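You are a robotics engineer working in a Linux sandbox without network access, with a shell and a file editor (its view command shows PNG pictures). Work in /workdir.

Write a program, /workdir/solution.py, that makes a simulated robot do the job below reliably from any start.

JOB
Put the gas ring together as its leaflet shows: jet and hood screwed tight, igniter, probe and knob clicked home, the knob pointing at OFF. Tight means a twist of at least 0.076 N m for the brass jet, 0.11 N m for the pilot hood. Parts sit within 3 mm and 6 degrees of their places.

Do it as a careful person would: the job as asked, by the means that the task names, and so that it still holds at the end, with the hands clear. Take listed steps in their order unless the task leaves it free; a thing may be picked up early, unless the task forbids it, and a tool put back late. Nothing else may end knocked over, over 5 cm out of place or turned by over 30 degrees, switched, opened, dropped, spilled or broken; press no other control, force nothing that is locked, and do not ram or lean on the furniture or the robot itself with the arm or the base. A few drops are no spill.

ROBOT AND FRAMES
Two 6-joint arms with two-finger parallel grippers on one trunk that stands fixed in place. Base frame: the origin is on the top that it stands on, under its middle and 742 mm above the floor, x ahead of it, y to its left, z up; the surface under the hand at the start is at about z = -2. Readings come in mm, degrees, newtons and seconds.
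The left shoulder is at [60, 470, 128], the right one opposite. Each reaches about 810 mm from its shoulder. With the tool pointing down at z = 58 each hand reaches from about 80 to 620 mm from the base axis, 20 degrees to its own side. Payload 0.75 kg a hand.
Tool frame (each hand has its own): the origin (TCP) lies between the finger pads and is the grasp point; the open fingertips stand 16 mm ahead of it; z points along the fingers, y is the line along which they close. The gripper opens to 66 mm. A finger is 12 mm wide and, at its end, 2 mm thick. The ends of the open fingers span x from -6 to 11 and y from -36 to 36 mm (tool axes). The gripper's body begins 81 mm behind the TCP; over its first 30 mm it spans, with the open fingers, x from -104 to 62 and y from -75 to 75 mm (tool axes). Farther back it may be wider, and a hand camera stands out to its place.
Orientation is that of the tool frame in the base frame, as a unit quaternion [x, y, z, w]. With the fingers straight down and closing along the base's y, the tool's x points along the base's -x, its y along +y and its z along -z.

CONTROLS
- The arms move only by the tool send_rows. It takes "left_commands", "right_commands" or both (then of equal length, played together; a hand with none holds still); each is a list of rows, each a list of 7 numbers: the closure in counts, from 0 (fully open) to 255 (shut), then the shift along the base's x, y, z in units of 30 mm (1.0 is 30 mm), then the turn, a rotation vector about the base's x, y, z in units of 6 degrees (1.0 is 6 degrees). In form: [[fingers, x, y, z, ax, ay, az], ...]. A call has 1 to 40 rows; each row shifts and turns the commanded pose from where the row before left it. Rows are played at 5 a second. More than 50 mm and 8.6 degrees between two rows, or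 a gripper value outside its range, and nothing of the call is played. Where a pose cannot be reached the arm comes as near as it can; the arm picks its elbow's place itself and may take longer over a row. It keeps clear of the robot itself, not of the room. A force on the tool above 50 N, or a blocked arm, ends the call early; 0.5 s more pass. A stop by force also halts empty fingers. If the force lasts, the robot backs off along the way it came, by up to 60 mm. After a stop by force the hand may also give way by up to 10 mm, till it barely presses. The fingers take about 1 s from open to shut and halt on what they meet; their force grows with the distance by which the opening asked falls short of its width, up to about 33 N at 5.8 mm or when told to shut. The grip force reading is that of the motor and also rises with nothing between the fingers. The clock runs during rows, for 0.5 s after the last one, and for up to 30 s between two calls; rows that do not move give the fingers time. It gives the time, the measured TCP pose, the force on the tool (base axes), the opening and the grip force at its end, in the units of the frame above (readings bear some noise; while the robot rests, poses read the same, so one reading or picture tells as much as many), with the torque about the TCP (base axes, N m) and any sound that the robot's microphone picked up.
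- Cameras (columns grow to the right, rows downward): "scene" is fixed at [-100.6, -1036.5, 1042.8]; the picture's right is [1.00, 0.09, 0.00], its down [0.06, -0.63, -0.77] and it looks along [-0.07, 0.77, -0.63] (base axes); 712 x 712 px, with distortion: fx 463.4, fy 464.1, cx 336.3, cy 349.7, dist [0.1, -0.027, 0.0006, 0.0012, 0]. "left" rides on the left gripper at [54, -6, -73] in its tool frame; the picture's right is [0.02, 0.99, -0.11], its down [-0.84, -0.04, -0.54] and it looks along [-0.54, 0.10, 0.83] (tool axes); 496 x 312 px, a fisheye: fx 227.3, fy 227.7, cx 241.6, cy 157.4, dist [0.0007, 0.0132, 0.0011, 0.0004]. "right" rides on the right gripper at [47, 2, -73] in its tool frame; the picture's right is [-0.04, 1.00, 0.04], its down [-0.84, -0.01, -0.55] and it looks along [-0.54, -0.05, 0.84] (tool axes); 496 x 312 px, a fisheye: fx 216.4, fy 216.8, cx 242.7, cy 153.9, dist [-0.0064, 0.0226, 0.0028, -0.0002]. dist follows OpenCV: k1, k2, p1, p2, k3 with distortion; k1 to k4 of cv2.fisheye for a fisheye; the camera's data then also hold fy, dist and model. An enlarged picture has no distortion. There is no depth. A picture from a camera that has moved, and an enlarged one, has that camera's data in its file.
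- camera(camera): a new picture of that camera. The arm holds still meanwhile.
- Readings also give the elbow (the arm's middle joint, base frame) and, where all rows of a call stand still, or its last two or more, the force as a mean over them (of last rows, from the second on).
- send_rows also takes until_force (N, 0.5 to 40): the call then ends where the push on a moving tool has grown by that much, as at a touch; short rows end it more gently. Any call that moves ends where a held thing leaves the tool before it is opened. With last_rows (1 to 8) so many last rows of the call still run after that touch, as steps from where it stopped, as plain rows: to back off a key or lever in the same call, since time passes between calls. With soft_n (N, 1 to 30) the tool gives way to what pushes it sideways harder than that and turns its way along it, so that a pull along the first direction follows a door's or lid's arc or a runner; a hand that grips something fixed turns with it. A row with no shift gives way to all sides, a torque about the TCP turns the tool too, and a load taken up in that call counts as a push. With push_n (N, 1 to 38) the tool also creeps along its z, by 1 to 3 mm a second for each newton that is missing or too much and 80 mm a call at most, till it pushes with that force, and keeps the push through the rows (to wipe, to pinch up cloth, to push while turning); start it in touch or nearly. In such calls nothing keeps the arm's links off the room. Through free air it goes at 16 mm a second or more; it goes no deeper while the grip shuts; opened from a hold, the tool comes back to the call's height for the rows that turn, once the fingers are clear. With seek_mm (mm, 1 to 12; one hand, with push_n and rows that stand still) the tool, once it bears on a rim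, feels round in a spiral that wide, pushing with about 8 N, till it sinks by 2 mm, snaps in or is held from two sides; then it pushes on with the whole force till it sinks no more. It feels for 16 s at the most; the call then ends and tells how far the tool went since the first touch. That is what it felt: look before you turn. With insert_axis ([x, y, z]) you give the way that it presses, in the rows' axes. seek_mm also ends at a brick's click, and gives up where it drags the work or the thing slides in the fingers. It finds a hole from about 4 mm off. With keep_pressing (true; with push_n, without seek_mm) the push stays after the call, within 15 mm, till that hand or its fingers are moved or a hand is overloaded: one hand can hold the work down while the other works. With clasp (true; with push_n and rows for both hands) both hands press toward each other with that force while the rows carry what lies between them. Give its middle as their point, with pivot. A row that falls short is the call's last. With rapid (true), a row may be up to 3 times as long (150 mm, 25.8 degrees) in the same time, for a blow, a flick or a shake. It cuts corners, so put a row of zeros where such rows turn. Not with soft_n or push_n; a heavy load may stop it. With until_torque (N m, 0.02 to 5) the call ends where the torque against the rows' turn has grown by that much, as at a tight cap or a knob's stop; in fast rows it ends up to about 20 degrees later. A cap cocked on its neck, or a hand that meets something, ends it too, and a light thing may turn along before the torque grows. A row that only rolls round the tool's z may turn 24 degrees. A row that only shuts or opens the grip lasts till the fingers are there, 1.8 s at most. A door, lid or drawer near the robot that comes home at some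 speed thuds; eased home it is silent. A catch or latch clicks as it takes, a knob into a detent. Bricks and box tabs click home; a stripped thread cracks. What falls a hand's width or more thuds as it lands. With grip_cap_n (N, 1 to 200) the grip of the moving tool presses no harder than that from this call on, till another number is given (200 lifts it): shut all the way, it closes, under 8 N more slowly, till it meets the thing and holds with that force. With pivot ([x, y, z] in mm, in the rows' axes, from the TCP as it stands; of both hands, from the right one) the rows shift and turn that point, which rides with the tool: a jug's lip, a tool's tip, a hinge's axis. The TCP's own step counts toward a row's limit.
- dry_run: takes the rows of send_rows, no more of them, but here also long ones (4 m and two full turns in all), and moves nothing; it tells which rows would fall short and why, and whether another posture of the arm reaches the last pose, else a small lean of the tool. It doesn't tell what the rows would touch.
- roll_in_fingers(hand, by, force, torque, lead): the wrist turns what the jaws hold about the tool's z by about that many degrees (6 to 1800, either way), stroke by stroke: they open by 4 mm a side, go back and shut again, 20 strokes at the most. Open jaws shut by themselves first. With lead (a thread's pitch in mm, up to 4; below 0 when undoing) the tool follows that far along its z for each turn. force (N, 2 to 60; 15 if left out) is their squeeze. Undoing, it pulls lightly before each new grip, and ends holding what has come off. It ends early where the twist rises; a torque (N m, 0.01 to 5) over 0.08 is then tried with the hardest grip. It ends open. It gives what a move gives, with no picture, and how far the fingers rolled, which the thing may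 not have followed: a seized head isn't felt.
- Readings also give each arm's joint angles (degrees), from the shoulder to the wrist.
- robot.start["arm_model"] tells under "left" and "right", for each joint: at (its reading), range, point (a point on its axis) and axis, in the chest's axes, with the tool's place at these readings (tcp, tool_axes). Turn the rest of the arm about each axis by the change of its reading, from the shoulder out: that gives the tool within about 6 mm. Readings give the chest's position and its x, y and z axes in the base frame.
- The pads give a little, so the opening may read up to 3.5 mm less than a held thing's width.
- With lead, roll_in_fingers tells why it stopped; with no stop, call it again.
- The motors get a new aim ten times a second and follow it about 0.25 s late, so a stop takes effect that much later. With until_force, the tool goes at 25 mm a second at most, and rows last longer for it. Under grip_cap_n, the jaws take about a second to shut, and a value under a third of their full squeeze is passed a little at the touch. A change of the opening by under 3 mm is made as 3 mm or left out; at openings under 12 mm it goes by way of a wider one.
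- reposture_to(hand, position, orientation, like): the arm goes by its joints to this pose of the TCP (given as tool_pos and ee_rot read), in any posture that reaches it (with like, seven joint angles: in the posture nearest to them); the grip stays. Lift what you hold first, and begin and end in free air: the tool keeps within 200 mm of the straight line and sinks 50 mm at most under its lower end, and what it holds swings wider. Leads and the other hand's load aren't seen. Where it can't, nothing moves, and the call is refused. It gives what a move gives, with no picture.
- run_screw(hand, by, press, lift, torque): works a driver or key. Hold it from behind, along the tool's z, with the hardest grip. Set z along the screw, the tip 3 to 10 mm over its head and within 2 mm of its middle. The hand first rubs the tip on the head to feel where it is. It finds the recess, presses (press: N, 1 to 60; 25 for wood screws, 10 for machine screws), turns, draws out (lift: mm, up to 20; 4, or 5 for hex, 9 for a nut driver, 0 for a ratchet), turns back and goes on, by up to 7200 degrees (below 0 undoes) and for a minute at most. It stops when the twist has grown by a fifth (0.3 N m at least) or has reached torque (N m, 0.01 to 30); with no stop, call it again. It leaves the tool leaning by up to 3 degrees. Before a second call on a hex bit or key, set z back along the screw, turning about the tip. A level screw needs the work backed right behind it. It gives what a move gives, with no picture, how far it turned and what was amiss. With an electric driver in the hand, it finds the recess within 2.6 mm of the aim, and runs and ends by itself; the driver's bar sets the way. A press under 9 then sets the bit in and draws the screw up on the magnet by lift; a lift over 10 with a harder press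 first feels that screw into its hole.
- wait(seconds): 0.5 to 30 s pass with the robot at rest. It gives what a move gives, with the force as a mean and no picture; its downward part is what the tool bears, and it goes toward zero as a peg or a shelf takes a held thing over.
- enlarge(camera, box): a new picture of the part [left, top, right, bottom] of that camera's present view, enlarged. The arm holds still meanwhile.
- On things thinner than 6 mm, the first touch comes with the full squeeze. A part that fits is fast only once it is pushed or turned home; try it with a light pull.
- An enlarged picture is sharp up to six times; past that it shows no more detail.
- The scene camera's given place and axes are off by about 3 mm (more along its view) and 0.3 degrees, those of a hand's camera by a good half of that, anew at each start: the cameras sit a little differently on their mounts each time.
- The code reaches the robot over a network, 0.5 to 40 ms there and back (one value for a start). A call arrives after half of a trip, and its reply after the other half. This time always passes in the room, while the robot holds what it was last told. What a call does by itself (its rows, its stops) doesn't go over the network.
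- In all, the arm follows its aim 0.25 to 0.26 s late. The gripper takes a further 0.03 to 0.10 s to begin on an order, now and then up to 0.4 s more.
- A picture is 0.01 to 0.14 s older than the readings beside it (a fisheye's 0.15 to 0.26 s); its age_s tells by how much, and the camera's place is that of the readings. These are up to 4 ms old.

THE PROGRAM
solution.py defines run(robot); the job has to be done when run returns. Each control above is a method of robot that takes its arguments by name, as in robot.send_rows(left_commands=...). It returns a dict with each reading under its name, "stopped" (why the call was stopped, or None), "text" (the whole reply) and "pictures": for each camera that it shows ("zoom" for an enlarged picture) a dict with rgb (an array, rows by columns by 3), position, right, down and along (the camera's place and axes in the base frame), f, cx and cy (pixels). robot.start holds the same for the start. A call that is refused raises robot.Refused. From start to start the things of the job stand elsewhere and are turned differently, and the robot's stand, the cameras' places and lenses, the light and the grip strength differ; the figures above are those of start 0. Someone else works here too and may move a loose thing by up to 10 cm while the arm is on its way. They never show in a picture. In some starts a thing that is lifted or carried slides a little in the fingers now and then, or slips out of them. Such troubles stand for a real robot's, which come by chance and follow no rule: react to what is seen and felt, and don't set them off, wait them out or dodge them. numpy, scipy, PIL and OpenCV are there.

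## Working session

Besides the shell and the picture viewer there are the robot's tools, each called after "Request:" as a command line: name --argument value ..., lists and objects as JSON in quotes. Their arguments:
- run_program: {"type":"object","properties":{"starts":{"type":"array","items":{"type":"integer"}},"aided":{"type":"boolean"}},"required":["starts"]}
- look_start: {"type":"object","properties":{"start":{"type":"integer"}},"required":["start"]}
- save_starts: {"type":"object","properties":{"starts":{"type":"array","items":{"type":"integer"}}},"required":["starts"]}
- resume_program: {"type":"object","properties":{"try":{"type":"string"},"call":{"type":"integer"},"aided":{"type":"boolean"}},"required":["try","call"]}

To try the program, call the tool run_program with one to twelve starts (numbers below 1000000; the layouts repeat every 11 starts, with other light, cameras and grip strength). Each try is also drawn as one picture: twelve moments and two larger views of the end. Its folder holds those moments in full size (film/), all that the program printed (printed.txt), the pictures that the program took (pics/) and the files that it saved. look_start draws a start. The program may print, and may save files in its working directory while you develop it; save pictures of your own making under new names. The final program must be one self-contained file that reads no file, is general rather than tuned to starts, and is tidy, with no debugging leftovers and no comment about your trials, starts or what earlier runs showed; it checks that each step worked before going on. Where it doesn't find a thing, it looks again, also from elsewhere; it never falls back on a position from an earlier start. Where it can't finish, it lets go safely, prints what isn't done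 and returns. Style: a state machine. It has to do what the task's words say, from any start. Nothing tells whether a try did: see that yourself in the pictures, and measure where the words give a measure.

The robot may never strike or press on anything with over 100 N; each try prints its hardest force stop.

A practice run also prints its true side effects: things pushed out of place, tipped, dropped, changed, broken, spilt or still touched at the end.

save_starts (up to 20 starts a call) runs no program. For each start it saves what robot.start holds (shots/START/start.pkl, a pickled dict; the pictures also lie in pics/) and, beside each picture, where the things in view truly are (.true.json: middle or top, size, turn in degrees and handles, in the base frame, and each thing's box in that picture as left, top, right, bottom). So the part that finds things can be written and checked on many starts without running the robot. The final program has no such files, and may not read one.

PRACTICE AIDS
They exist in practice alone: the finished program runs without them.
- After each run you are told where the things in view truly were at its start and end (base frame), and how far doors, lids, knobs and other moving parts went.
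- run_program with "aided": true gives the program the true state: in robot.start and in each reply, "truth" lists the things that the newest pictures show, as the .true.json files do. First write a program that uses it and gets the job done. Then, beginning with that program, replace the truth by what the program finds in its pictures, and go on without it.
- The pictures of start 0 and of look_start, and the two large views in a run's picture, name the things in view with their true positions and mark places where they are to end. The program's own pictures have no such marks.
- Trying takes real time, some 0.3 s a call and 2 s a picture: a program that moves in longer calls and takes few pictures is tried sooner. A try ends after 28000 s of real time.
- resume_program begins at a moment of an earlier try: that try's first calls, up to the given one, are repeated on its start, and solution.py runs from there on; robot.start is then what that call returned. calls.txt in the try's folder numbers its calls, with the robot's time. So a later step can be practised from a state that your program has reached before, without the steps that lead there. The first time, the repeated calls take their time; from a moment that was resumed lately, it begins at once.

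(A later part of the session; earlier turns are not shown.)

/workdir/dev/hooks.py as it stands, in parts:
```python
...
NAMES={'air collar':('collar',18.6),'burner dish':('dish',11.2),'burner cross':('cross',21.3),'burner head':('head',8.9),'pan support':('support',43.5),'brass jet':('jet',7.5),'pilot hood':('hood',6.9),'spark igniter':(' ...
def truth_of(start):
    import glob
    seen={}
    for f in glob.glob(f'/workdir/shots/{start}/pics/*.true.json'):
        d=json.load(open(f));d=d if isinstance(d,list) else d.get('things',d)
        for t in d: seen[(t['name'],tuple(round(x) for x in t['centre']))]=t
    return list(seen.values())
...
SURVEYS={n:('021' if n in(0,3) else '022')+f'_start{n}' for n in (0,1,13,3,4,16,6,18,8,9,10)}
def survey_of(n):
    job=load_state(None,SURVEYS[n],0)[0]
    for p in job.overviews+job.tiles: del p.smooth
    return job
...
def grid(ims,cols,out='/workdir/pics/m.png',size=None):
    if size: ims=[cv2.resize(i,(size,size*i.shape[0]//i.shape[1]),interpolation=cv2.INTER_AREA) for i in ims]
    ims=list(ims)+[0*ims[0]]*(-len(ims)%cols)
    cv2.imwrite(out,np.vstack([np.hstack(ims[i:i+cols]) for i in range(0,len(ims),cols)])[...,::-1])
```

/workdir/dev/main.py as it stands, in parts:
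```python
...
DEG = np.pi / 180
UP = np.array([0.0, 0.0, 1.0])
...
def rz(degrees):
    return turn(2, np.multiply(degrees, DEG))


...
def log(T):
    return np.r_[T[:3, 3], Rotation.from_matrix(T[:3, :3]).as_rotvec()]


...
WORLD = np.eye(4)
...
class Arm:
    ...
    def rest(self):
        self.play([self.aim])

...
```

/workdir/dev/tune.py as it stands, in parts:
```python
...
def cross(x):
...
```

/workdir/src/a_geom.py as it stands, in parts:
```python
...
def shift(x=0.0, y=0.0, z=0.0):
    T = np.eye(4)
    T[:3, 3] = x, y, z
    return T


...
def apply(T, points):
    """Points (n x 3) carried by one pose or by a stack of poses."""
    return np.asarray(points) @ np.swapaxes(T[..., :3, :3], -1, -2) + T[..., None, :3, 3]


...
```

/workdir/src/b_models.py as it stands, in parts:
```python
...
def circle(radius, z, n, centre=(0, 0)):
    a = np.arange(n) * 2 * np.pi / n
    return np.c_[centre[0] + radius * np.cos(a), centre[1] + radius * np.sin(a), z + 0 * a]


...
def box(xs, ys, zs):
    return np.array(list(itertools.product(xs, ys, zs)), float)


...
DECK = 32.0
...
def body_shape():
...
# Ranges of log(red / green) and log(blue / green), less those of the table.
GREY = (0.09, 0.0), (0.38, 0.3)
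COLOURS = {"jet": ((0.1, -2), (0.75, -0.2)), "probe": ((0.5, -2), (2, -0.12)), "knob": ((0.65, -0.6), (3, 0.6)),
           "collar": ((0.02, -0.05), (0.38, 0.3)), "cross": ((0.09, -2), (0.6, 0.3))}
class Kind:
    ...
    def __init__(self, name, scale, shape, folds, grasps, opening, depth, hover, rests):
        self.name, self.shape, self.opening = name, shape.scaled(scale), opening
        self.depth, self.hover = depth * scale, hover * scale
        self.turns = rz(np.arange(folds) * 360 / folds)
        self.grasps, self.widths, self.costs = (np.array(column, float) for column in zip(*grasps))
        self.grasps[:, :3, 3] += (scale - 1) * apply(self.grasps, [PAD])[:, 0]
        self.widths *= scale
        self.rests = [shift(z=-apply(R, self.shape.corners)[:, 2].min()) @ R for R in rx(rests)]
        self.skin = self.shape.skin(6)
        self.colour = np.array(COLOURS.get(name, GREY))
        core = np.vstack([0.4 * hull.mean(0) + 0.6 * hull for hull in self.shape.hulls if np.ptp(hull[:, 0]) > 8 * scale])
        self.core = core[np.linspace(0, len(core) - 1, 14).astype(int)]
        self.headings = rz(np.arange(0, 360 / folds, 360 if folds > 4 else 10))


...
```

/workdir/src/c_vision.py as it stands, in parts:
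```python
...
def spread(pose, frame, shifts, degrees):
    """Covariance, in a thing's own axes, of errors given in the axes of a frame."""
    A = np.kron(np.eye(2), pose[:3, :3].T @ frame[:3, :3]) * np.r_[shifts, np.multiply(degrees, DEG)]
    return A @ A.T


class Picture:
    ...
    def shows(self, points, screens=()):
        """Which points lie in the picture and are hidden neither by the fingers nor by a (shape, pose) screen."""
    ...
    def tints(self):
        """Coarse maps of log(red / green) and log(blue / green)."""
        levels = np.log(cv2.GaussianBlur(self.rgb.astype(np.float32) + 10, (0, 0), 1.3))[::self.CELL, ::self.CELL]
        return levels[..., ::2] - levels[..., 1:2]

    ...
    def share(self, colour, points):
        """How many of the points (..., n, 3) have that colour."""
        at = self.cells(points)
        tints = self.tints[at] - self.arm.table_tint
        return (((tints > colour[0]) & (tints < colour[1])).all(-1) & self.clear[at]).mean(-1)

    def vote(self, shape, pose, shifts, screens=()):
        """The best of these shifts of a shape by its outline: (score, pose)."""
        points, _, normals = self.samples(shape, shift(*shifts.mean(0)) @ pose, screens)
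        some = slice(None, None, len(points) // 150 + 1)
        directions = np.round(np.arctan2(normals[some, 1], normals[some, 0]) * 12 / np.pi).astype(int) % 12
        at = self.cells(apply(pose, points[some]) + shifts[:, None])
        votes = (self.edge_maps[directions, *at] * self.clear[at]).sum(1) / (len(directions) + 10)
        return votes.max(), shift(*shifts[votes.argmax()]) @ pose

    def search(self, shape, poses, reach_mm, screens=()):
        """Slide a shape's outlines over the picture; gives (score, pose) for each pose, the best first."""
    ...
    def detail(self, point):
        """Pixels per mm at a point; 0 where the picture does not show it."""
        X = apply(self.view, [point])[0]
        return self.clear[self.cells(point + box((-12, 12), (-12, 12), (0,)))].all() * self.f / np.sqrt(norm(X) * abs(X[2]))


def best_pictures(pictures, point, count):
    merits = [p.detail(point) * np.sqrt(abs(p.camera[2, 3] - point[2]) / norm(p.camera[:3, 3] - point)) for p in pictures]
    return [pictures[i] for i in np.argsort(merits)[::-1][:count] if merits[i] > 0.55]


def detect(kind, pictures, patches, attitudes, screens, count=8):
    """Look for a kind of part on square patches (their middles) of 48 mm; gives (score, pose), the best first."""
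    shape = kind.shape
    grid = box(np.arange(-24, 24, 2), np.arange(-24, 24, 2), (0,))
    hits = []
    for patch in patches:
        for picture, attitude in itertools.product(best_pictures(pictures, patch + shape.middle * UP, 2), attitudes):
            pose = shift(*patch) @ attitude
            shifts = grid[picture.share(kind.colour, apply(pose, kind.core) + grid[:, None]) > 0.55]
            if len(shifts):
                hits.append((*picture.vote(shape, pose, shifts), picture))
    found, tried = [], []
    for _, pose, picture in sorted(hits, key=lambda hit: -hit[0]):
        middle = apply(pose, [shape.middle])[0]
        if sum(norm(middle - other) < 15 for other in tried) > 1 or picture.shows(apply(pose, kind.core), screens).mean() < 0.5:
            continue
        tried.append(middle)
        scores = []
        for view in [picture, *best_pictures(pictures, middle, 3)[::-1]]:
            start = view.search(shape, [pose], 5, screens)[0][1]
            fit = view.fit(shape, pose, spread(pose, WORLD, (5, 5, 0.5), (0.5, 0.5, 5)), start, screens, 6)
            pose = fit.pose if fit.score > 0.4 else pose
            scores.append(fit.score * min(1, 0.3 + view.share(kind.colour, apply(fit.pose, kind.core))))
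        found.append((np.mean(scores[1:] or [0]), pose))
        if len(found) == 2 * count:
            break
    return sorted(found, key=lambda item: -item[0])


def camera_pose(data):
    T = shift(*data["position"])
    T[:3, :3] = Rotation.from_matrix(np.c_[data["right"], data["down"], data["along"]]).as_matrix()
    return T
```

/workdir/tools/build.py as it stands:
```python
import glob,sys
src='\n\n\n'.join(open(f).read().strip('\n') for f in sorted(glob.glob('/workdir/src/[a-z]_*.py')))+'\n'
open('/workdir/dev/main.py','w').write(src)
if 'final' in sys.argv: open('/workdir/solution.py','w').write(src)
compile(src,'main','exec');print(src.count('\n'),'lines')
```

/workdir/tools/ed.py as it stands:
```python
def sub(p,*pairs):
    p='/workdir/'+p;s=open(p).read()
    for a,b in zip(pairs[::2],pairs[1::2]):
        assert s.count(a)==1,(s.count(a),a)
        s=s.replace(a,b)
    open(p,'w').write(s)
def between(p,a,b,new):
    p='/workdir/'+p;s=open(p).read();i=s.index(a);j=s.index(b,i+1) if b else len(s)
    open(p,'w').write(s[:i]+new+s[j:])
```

View /workdir/start0/pics/000_scene.png

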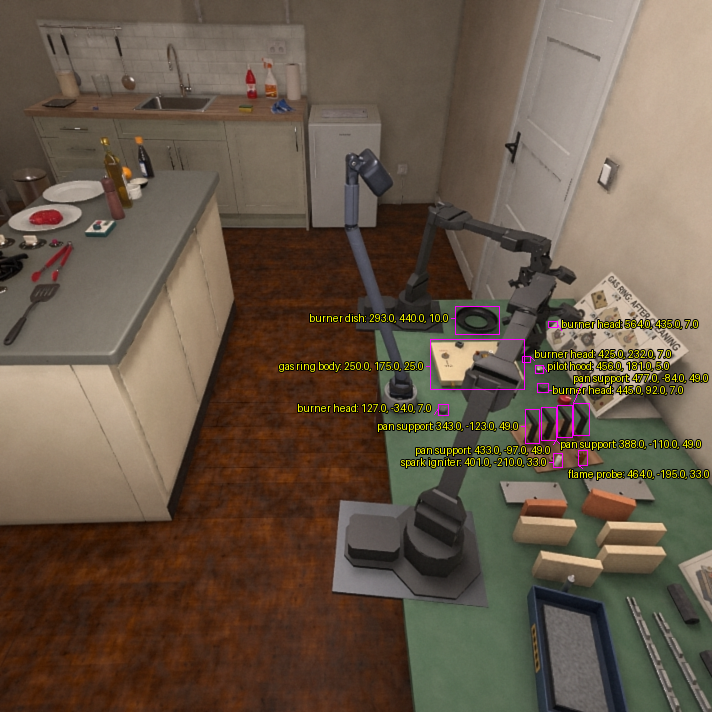

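```bash
cd /workdir/dev && cat > t.py <<'E'
from hooks import *
job=survey_of(4)
grid([p.rgb for p in job.overviews],6,size=300)
print(job.overviews[0].f,job.tiles[0].f,job.tiles[1].f,log(job.body))
E
python3 t.py; ls -t ../pics | head -20
```

```text
242.4 330.3 505.1 [262.24 131.84  -5.59   0.     0.     2.95]
m.png
a.png
d0.png
m2.png
m3.png
```

View /workdir/pics/m.png

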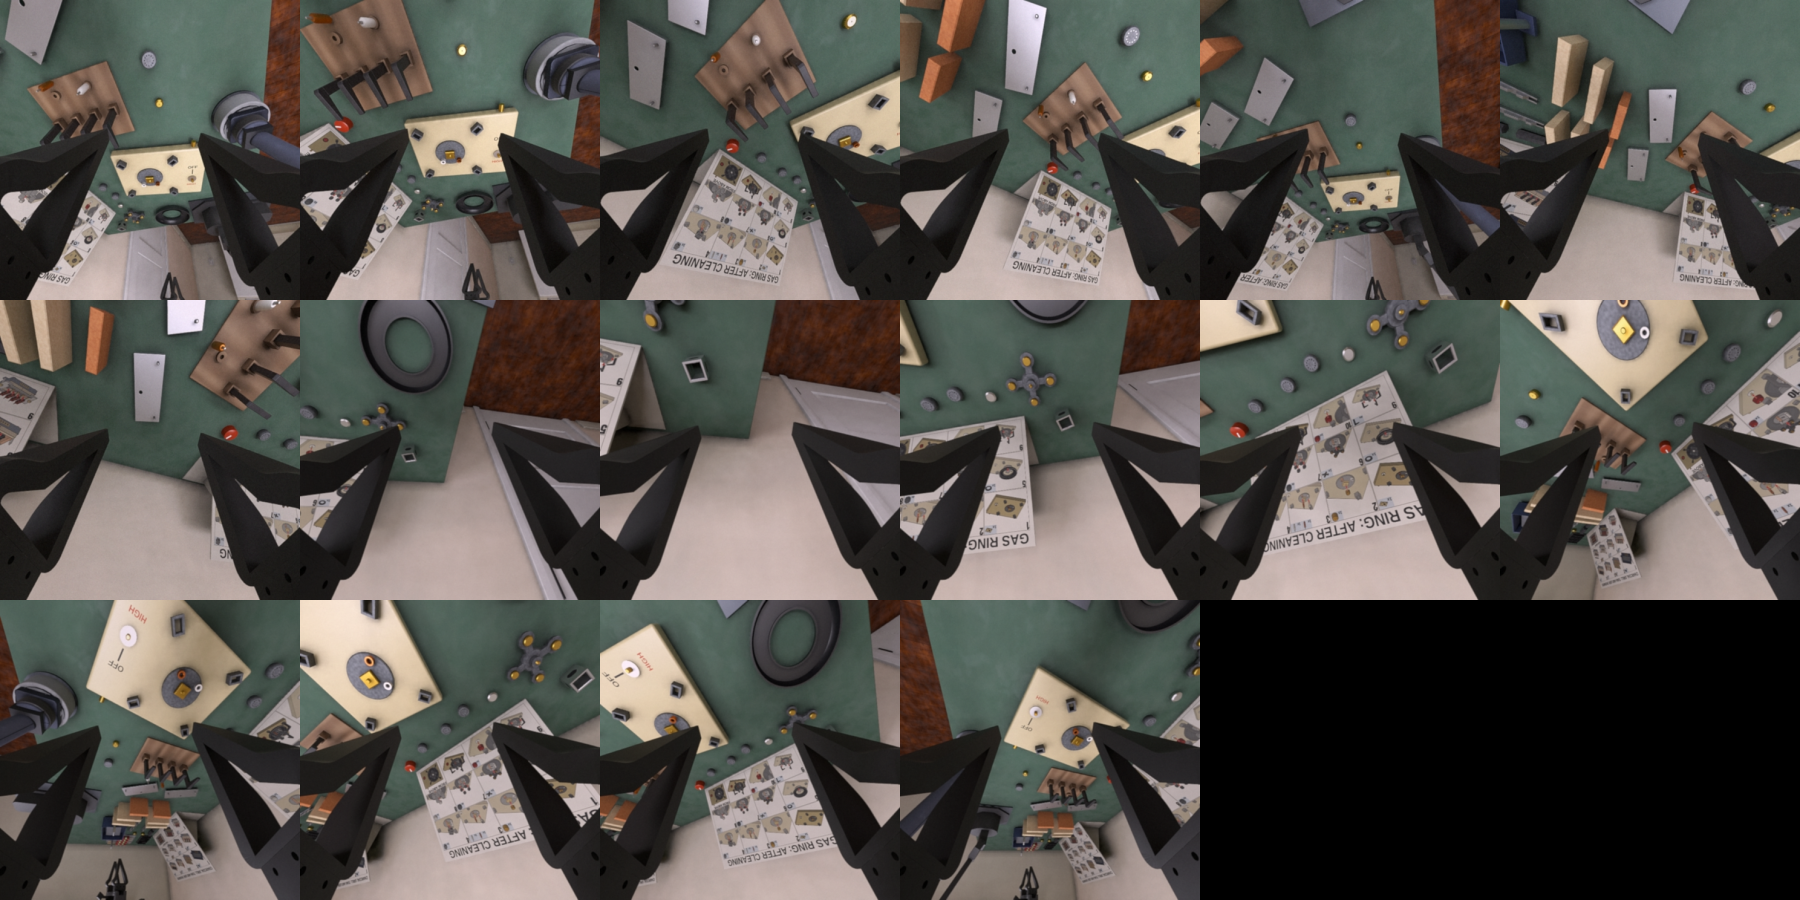

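```bash
cd /workdir && cat > /tmp/e1.py <<'E'
import sys; sys.path.insert(0,'/workdir/tools')
from ed import *
sub('src/b_models.py',
'''GREY = (0.09, 0.0), (0.38, 0.3)
''','''TABLE = (-0.09, -0.08), (0.075, 0.075)
CREAM = (0.17, -0.32), (0.62, 0.06)  # the body's enamel and the wooden rack
GREY = (0.09, 0.0), (0.38, 0.3)
''',
'''        self.colour = np.array(COLOURS.get(name, GREY))''','''        self.colour = COLOURS.get(name, GREY)''',
'''        self.headings = rz(np.arange(0, 360 / folds, 360 if folds > 4 else 10))
''','''        self.round = name not in ("collar", "cross", "support")

    def attitudes(self, rest, step=10):
        """The headings of a way of lying that give different outlines."""
        upright = abs(rest[2, 2]) > 0.9
        span = 360 if not upright else 1 if self.round else 360 // len(self.turns)
        return rz(range(0, span, step)) @ shift(*-apply(rest, [self.shape.middle])[0, :2]) @ rest
''')
sub('src/c_vision.py',
'''    def vote(self, shape''','''    def halo(self, points, margin=4.0):
        """Points just outside the outline that these points have in the picture."""
        ray = points.mean(0) - self.camera[:3, 3]
        ways = np.cross(ray, circle(1, 0, 14) @ self.camera[:3, :3].T)
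        ways /= norm(ways, axis=1, keepdims=True)
        return points[(points @ ways.T).argmax(0)] + margin * ways

    def bare(self, points):
        """How many of the points show a surface on which a part can lie."""
        return self.share(TABLE, points) + self.share(CREAM, points)

    def vote(self, shape''')
between('src/c_vision.py','def detect(','def camera_pose','''def locate(picture, shape, guess, reach_mm, screens=()):
    """Fit a large shape whose pose is known only roughly."""
    poses = [guess @ rz(a) @ shift(z=z) for a in range(-9, 10, 3) for z in (-14, 0, 14)]
    starts = [pose for _, pose in picture.search(shape, poses, reach_mm, screens)[:3]]
    for _ in range(2):
        fits = [picture.fit(shape, T, spread(T, WORLD, [20] * 3, [8] * 3), None, screens) for T in starts]
        best = max(fits, key=lambda fit: fit.score)
        starts = [best.pose]
    return best


def find_body(shape, pictures):
    """The best fit of the body in pictures whose cameras need not be calibrated."""
    deck = box(np.linspace(-82, 148, 7), (-84, -48, 48, 84), (DECK,))
    around = np.vstack([box((-125, 190), (-60, 0, 60), (10,)), box((-50, 32, 115), (-125, 125), (10,))])
    grid, headings = box(range(40, 620, 15), range(-450, 620, 15), (0,)), rz(range(0, 180, 10))
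    guesses = []
    for picture in pictures:
        merits = np.array([picture.share(CREAM, apply(T, deck) + grid[:, None])
                           + picture.share(TABLE, apply(T, around) + grid[:, None]) / 2 for T in headings])
        i, k = np.unravel_index(merits.argmax(), merits.shape)
        guesses.append((merits.max() * min(1, picture.detail(grid[k]) + 0.5), picture, shift(*grid[k]) @ headings[i]))
    guesses.sort(key=lambda guess: -guess[0])
    return max((locate(picture, shape, pose @ flip, 40) for _, picture, pose in guesses[:5]
                for flip in (WORLD, shift(66) @ rz(180))), key=lambda fit: fit.score)


def detect(kind, pictures, patches, attitudes, screens, count):
    """Look for a kind of part on square patches (their middles) of 48 mm; gives (score, pose), the best first."""
    shape = kind.shape
    grid = box(np.arange(-24, 24, 2), np.arange(-24, 24, 2), (0,))
    hits = []
    for patch in patches:
        for picture in best_pictures(pictures, patch + shape.middle * UP, 2):
            if not picture.share(kind.colour, apply(shift(*patch) @ attitudes[0], kind.core) + grid[::5, None]).any():
                continue
            for pose in shift(*patch) @ attitudes:
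                shifts = grid[picture.share(kind.colour, apply(pose, kind.core) + grid[:, None]) > 0.55]
                shifts = shifts[picture.bare(picture.halo(apply(pose, shape.corners)) + shifts[:, None]) > 0.25]
                if len(shifts):
                    hits.append((*picture.vote(shape, pose, shifts), picture))
    found, tried = [], []
    for _, pose, picture in sorted(hits, key=lambda hit: -hit[0]):
        middle = apply(pose, [shape.middle])[0]
        if sum(norm(middle - other) < 15 for other in tried) > 1 or picture.shows(apply(pose, kind.core), screens).mean() < 0.5:
            continue
        tried.append(middle)
        scores = []
        for view in [picture, *best_pictures(pictures, middle, 3)[::-1]]:
            start = view.search(shape, [pose], 5, screens)[0][1]
            fit = view.fit(shape, pose, spread(pose, WORLD, (5, 5, 0.5), (0.5, 0.5, 5)), start, screens, 6)
            pose = fit.pose if fit.score > 0.4 else pose
            scores.append(fit.score * view.likeness(kind, fit.pose))
        found.append((np.mean(sorted(scores[1:] + [0.3])[-2:]), pose))
        if len(found) == 12 + 4 * count:
            break
    return sorted(found, key=lambda item: -item[0])


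''')
sub('src/c_vision.py','''    def vote(self, shape''','''    def likeness(self, kind, pose):
        """From 0 to 1: whether a part's place has its colour and lies on a bare surface."""
        inside = self.share(kind.colour, apply(pose, kind.core))
        return min(1, 0.3 + inside) * min(1, 0.55 + 0.6 * self.bare(self.halo(apply(pose, kind.shape.corners))))

    def vote(self, shape''')
E
python3 /tmp/e1.py && python3 tools/build.py && cd dev && cat > t.py <<'E'
from hooks import *
for n in SURVEYS:
    job=survey_of(n);t=time.time()
    for arm in job.arms:
        C=np.vstack([p.tints[p.clear] for p in job.overviews if p.arm is arm]);arm.table_tint=np.median(C[C[:,0]<-.1],0)
    for p in job.overviews: p.camera=p.raw;p.view=inv(p.raw);p.tool=p.raw@inv(p.arm.mount)
    f=find_body(body_shape(),job.overviews)
    print(n,round(f.score,2),log(inv(job.body)@f.pose)/np.r_[1,1,1,DEG,DEG,DEG],log(job.body)[[0,1,5]],[a.table_tint for a in job.arms],round(time.time()-t))
E
python3 t.py
```

```text
1296 lines
0 0.77 [-14.8   18.83 -11.27   2.29   1.88  -1.06] [285.89 188.1   -3.03] [array([-0.17, -0.22], dtype=float32), array([-0.18, -0.2 ], dtype=float32)] 4
1 0.77 [26.05 23.86  9.17  2.74 -3.73  0.8 ] [ 85.69 225.5    0.13] [array([-0.29, -0.16], dtype=float32), array([-0.28, -0.15], dtype=float32)] 4
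13 0.74 [-2.75 17.2   0.4  -1.91  1.2   7.29] [251.74  64.54   1.52] [array([-0.22, -0.27], dtype=float32), array([-0.28, -0.25], dtype=float32)] 4
3 0.79 [-11.41   1.34   8.59   0.43   0.24   0.47] [217.28 145.69   1.47] [array([-0.22, -0.2 ], dtype=float32), array([-0.26, -0.16], dtype=float32)] 4
4 0.74 [-3.56  7.22  9.81 -0.32  2.3   2.19] [262.24 131.84   2.95] [array([-0.17, -0.09], dtype=float32), array([-0.18, -0.09], dtype=float32)] 4
16 0.77 [-23.18   8.11  -3.75   0.96   2.67  -0.42] [317.74 151.56  -1.49] [array([-0.25, -0.1 ], dtype=float32), array([-0.24, -0.11], dtype=float32)] 4
6 0.76 [-13.55   1.53   3.5    0.21   1.58   3.42] [316.28  88.87  -1.8 ] [array([-0.22, -0.18], dtype=float32), array([-0.26, -0.15], dtype=float32)] 4
18 0.75 [10.71 -2.7  11.94  1.09 -1.4  -2.45] [225.44 178.8   -1.67] [array([-0.28, -0.05], dtype=float32), array([-0.27, -0.05], dtype=float32)] 4
8 0.76 [23.34  3.71 18.36 -1.66 -2.23  0.51] [265.95  69.44  -3.12] [array([-0.15, -0.18], dtype=float32), array([-0.16, -0.17], dtype=float32)] 4
9 0.77 [-14.18  10.6   -0.59   1.64   3.16   1.26] [270.22 163.5   -3.04] [array([-0.14, -0.23], dtype=float32), array([-0.17, -0.19], dtype=float32)] 4
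10 0.76 [  1.26 -15.26  23.24  -1.91   2.69  -1.8 ] [291.32 167.51  -1.45] [array([-0.17, -0.19], dtype=float32), array([-0.23, -0.16], dtype=float32)] 4
```

Request:
save_starts --starts '[100,101,102,103,104,105,106,107,108,109,110,111,112,113,114,115,116,117,118,119]'

```text
shots/100: start.pkl, pics/000_scene.true.json, pics/000_right.true.json, pics/000_left.true.json
shots/101: start.pkl, pics/000_scene.true.json, pics/000_right.true.json, pics/000_left.true.json
shots/102: start.pkl, pics/000_scene.true.json, pics/000_right.true.json, pics/000_left.true.json
shots/103: start.pkl, pics/000_scene.true.json, pics/000_right.true.json, pics/000_left.true.json
shots/104: start.pkl, pics/000_scene.true.json, pics/000_right.true.json, pics/000_left.true.json
shots/105: start.pkl, pics/000_scene.true.json, pics/000_right.true.json, pics/000_left.true.json
shots/106: start.pkl, pics/000_scene.true.json, pics/000_right.true.json, pics/000_left.true.json
shots/107: start.pkl, pics/000_scene.true.json, pics/000_right.true.json, pics/000_left.true.json
shots/108: start.pkl, pics/000_scene.true.json, pics/000_right.true.json, pics/000_left.true.json
shots/109: start.pkl, pics/000_scene.true.json, pics/000_right.true.json, pics/000_left.true.json
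shots/110: start.pkl, pics/000_scene.true.json, pics/000_right.true.json, pics/000_left.true.json
shots/111: start.pkl, pics/000_scene.true.json, pics/000_right.true.json, pics/000_left.true.json
shots/112: start.pkl, pics/000_scene.true.json, pics/000_right.true.json, pics/000_left.true.json
shots/113: start.pkl, pics/000_scene.true.json, pics/000_right.true.json, pics/000_left.true.json
shots/114: start.pkl, pics/000_scene.true.json, pics/000_right.true.json, pics/000_left.true.json
shots/115: start.pkl, pics/000_scene.true.json, pics/000_right.true.json, pics/000_left.true.json
shots/116: start.pkl, pics/000_scene.true.json, pics/000_right.true.json, pics/000_left.true.json
shots/117: start.pkl, pics/000_scene.true.json, pics/000_right.true.json, pics/000_left.true.json
shots/118: start.pkl, pics/000_scene.true.json, pics/000_right.true.json, pics/000_left.true.json
shots/119: start.pkl, pics/000_scene.true.json, pics/000_right.true.json, pics/000_left.true.json
```

```bash
cd /workdir/dev && cat > t.py <<'E'
from hooks import *
print(truth_of(100)[3])
for n in list(range(20))+list(range(100,120)):
    T=truth_of(n);b=[t for t in T if t['name']=='gas ring body']
    odd=[(t['name'],{k:v for k,v in t.items() if k not in('name','box')}) for t in T if t['name'] in NAMES and (t.get('tilt',0)>2)]
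    print(n,n%11,b and (b[0]['centre'],b[0]['yaw']),odd)
E
python3 t.py | cut -c1-330
```

```text
{'name': 'burner cross', 'centre': [517.0, 574.0, 14.0], 'size': [107.0, 107.0, 45.0], 'yaw': -82.0, 'tilt': 0, 'foot_top_z': [-8.0, 37.0]}
0 0 ([250.0, 175.0, 25.0], -174.0) []
1 1 ([115.0, 240.0, 20.0], 8.0) []
2 2 ([246.0, 96.0, 18.0], 87.0) []
3 3 ([217.0, 177.0, 23.0], 84.0) [('pan support', {'centre': [291.0, -116.0, 47.0], 'size': [57.0, 10.0, 90.0], 'yaw': 21.0, 'tilt': 3, 'foot_top_z': [0.0, 93.0]})]
4 4 ([224.0, 129.0, 22.0], 169.0) []
5 5 ([327.0, 125.0, 22.0], -85.0) []
6 6 ([318.0, 59.0, 26.0], -103.0) []
7 7 ([232.0, 142.0, 24.0], -96.0) []
8 8 ([231.0, 63.0, 20.0], -178.0) []
9 9 ([241.0, 151.0, 23.0], -175.0) []
10 10 ([307.0, 137.0, 27.0], -83.0) []
11 0 ([250.0, 175.0, 25.0], -174.0) []
12 1 ([115.0, 240.0, 20.0], 8.0) []
13 2 ([246.0, 96.0, 18.0], 87.0) []
14 3 ([217.0, 177.0, 23.0], 84.0) [('pan support', {'centre': [291.0, -116.0, 47.0], 'size': [57.0, 10.0, 90.0], 'yaw': 21.0, 'tilt': 3, 'foot_top_z': [0.0, 93.0]})]
15 4 ([224.0, 129.0, 22.0], 169.0) []
16 5 ([327.0, 125.0, 22.0], -85.0) []
17 6 ([318.0, 59.0, 26.0], -103.0) []
18 7 ([232.0, 142.0, 24.0], -96.0) []
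19 8 ([231.0, 63.0, 20.0], -178.0) []
100 1 ([115.0, 240.0, 20.0], 8.0) []
101 2 ([246.0, 96.0, 18.0], 87.0) []
102 3 ([217.0, 177.0, 23.0], 84.0) [('pan support', {'centre': [291.0, -116.0, 47.0], 'size': [57.0, 10.0, 90.0], 'yaw': 21.0, 'tilt': 3, 'foot_top_z': [0.0, 93.0]})]
103 4 ([224.0, 129.0, 22.0], 169.0) []
104 5 ([327.0, 125.0, 22.0], -85.0) []
105 6 ([318.0, 59.0, 26.0], -103.0) []
106 7 ([232.0, 142.0, 24.0], -96.0) []
107 8 ([231.0, 63.0, 20.0], -178.0) []
108 9 ([241.0, 150.0, 23.0], -175.0) []
109 10 ([307.0, 137.0, 27.0], -83.0) []
110 0 ([250.0, 175.0, 25.0], -174.0) []
111 1 ([115.0, 240.0, 20.0], 8.0) []
112 2 ([246.0, 96.0, 18.0], 87.0) []
113 3 ([217.0, 177.0, 23.0], 84.0) [('pan support', {'centre': [291.0, -116.0, 47.0], 'size': [57.0, 10.0, 90.0], 'yaw': 21.0, 'tilt': 3, 'foot_top_z': [0.0, 93.0]})]
114 4 ([224.0, 129.0, 22.0], 169.0) []
115 5 ([327.0, 125.0, 22.0], -85.0) []
116 6 ([318.0, 59.0, 26.0], -103.0) []
117 7 ([232.0, 142.0, 24.0], -96.0) []
118 8 ([231.0, 63.0, 20.0], -178.0) []
119 9 ([241.0, 150.0, 23.0], -175.0) []
```

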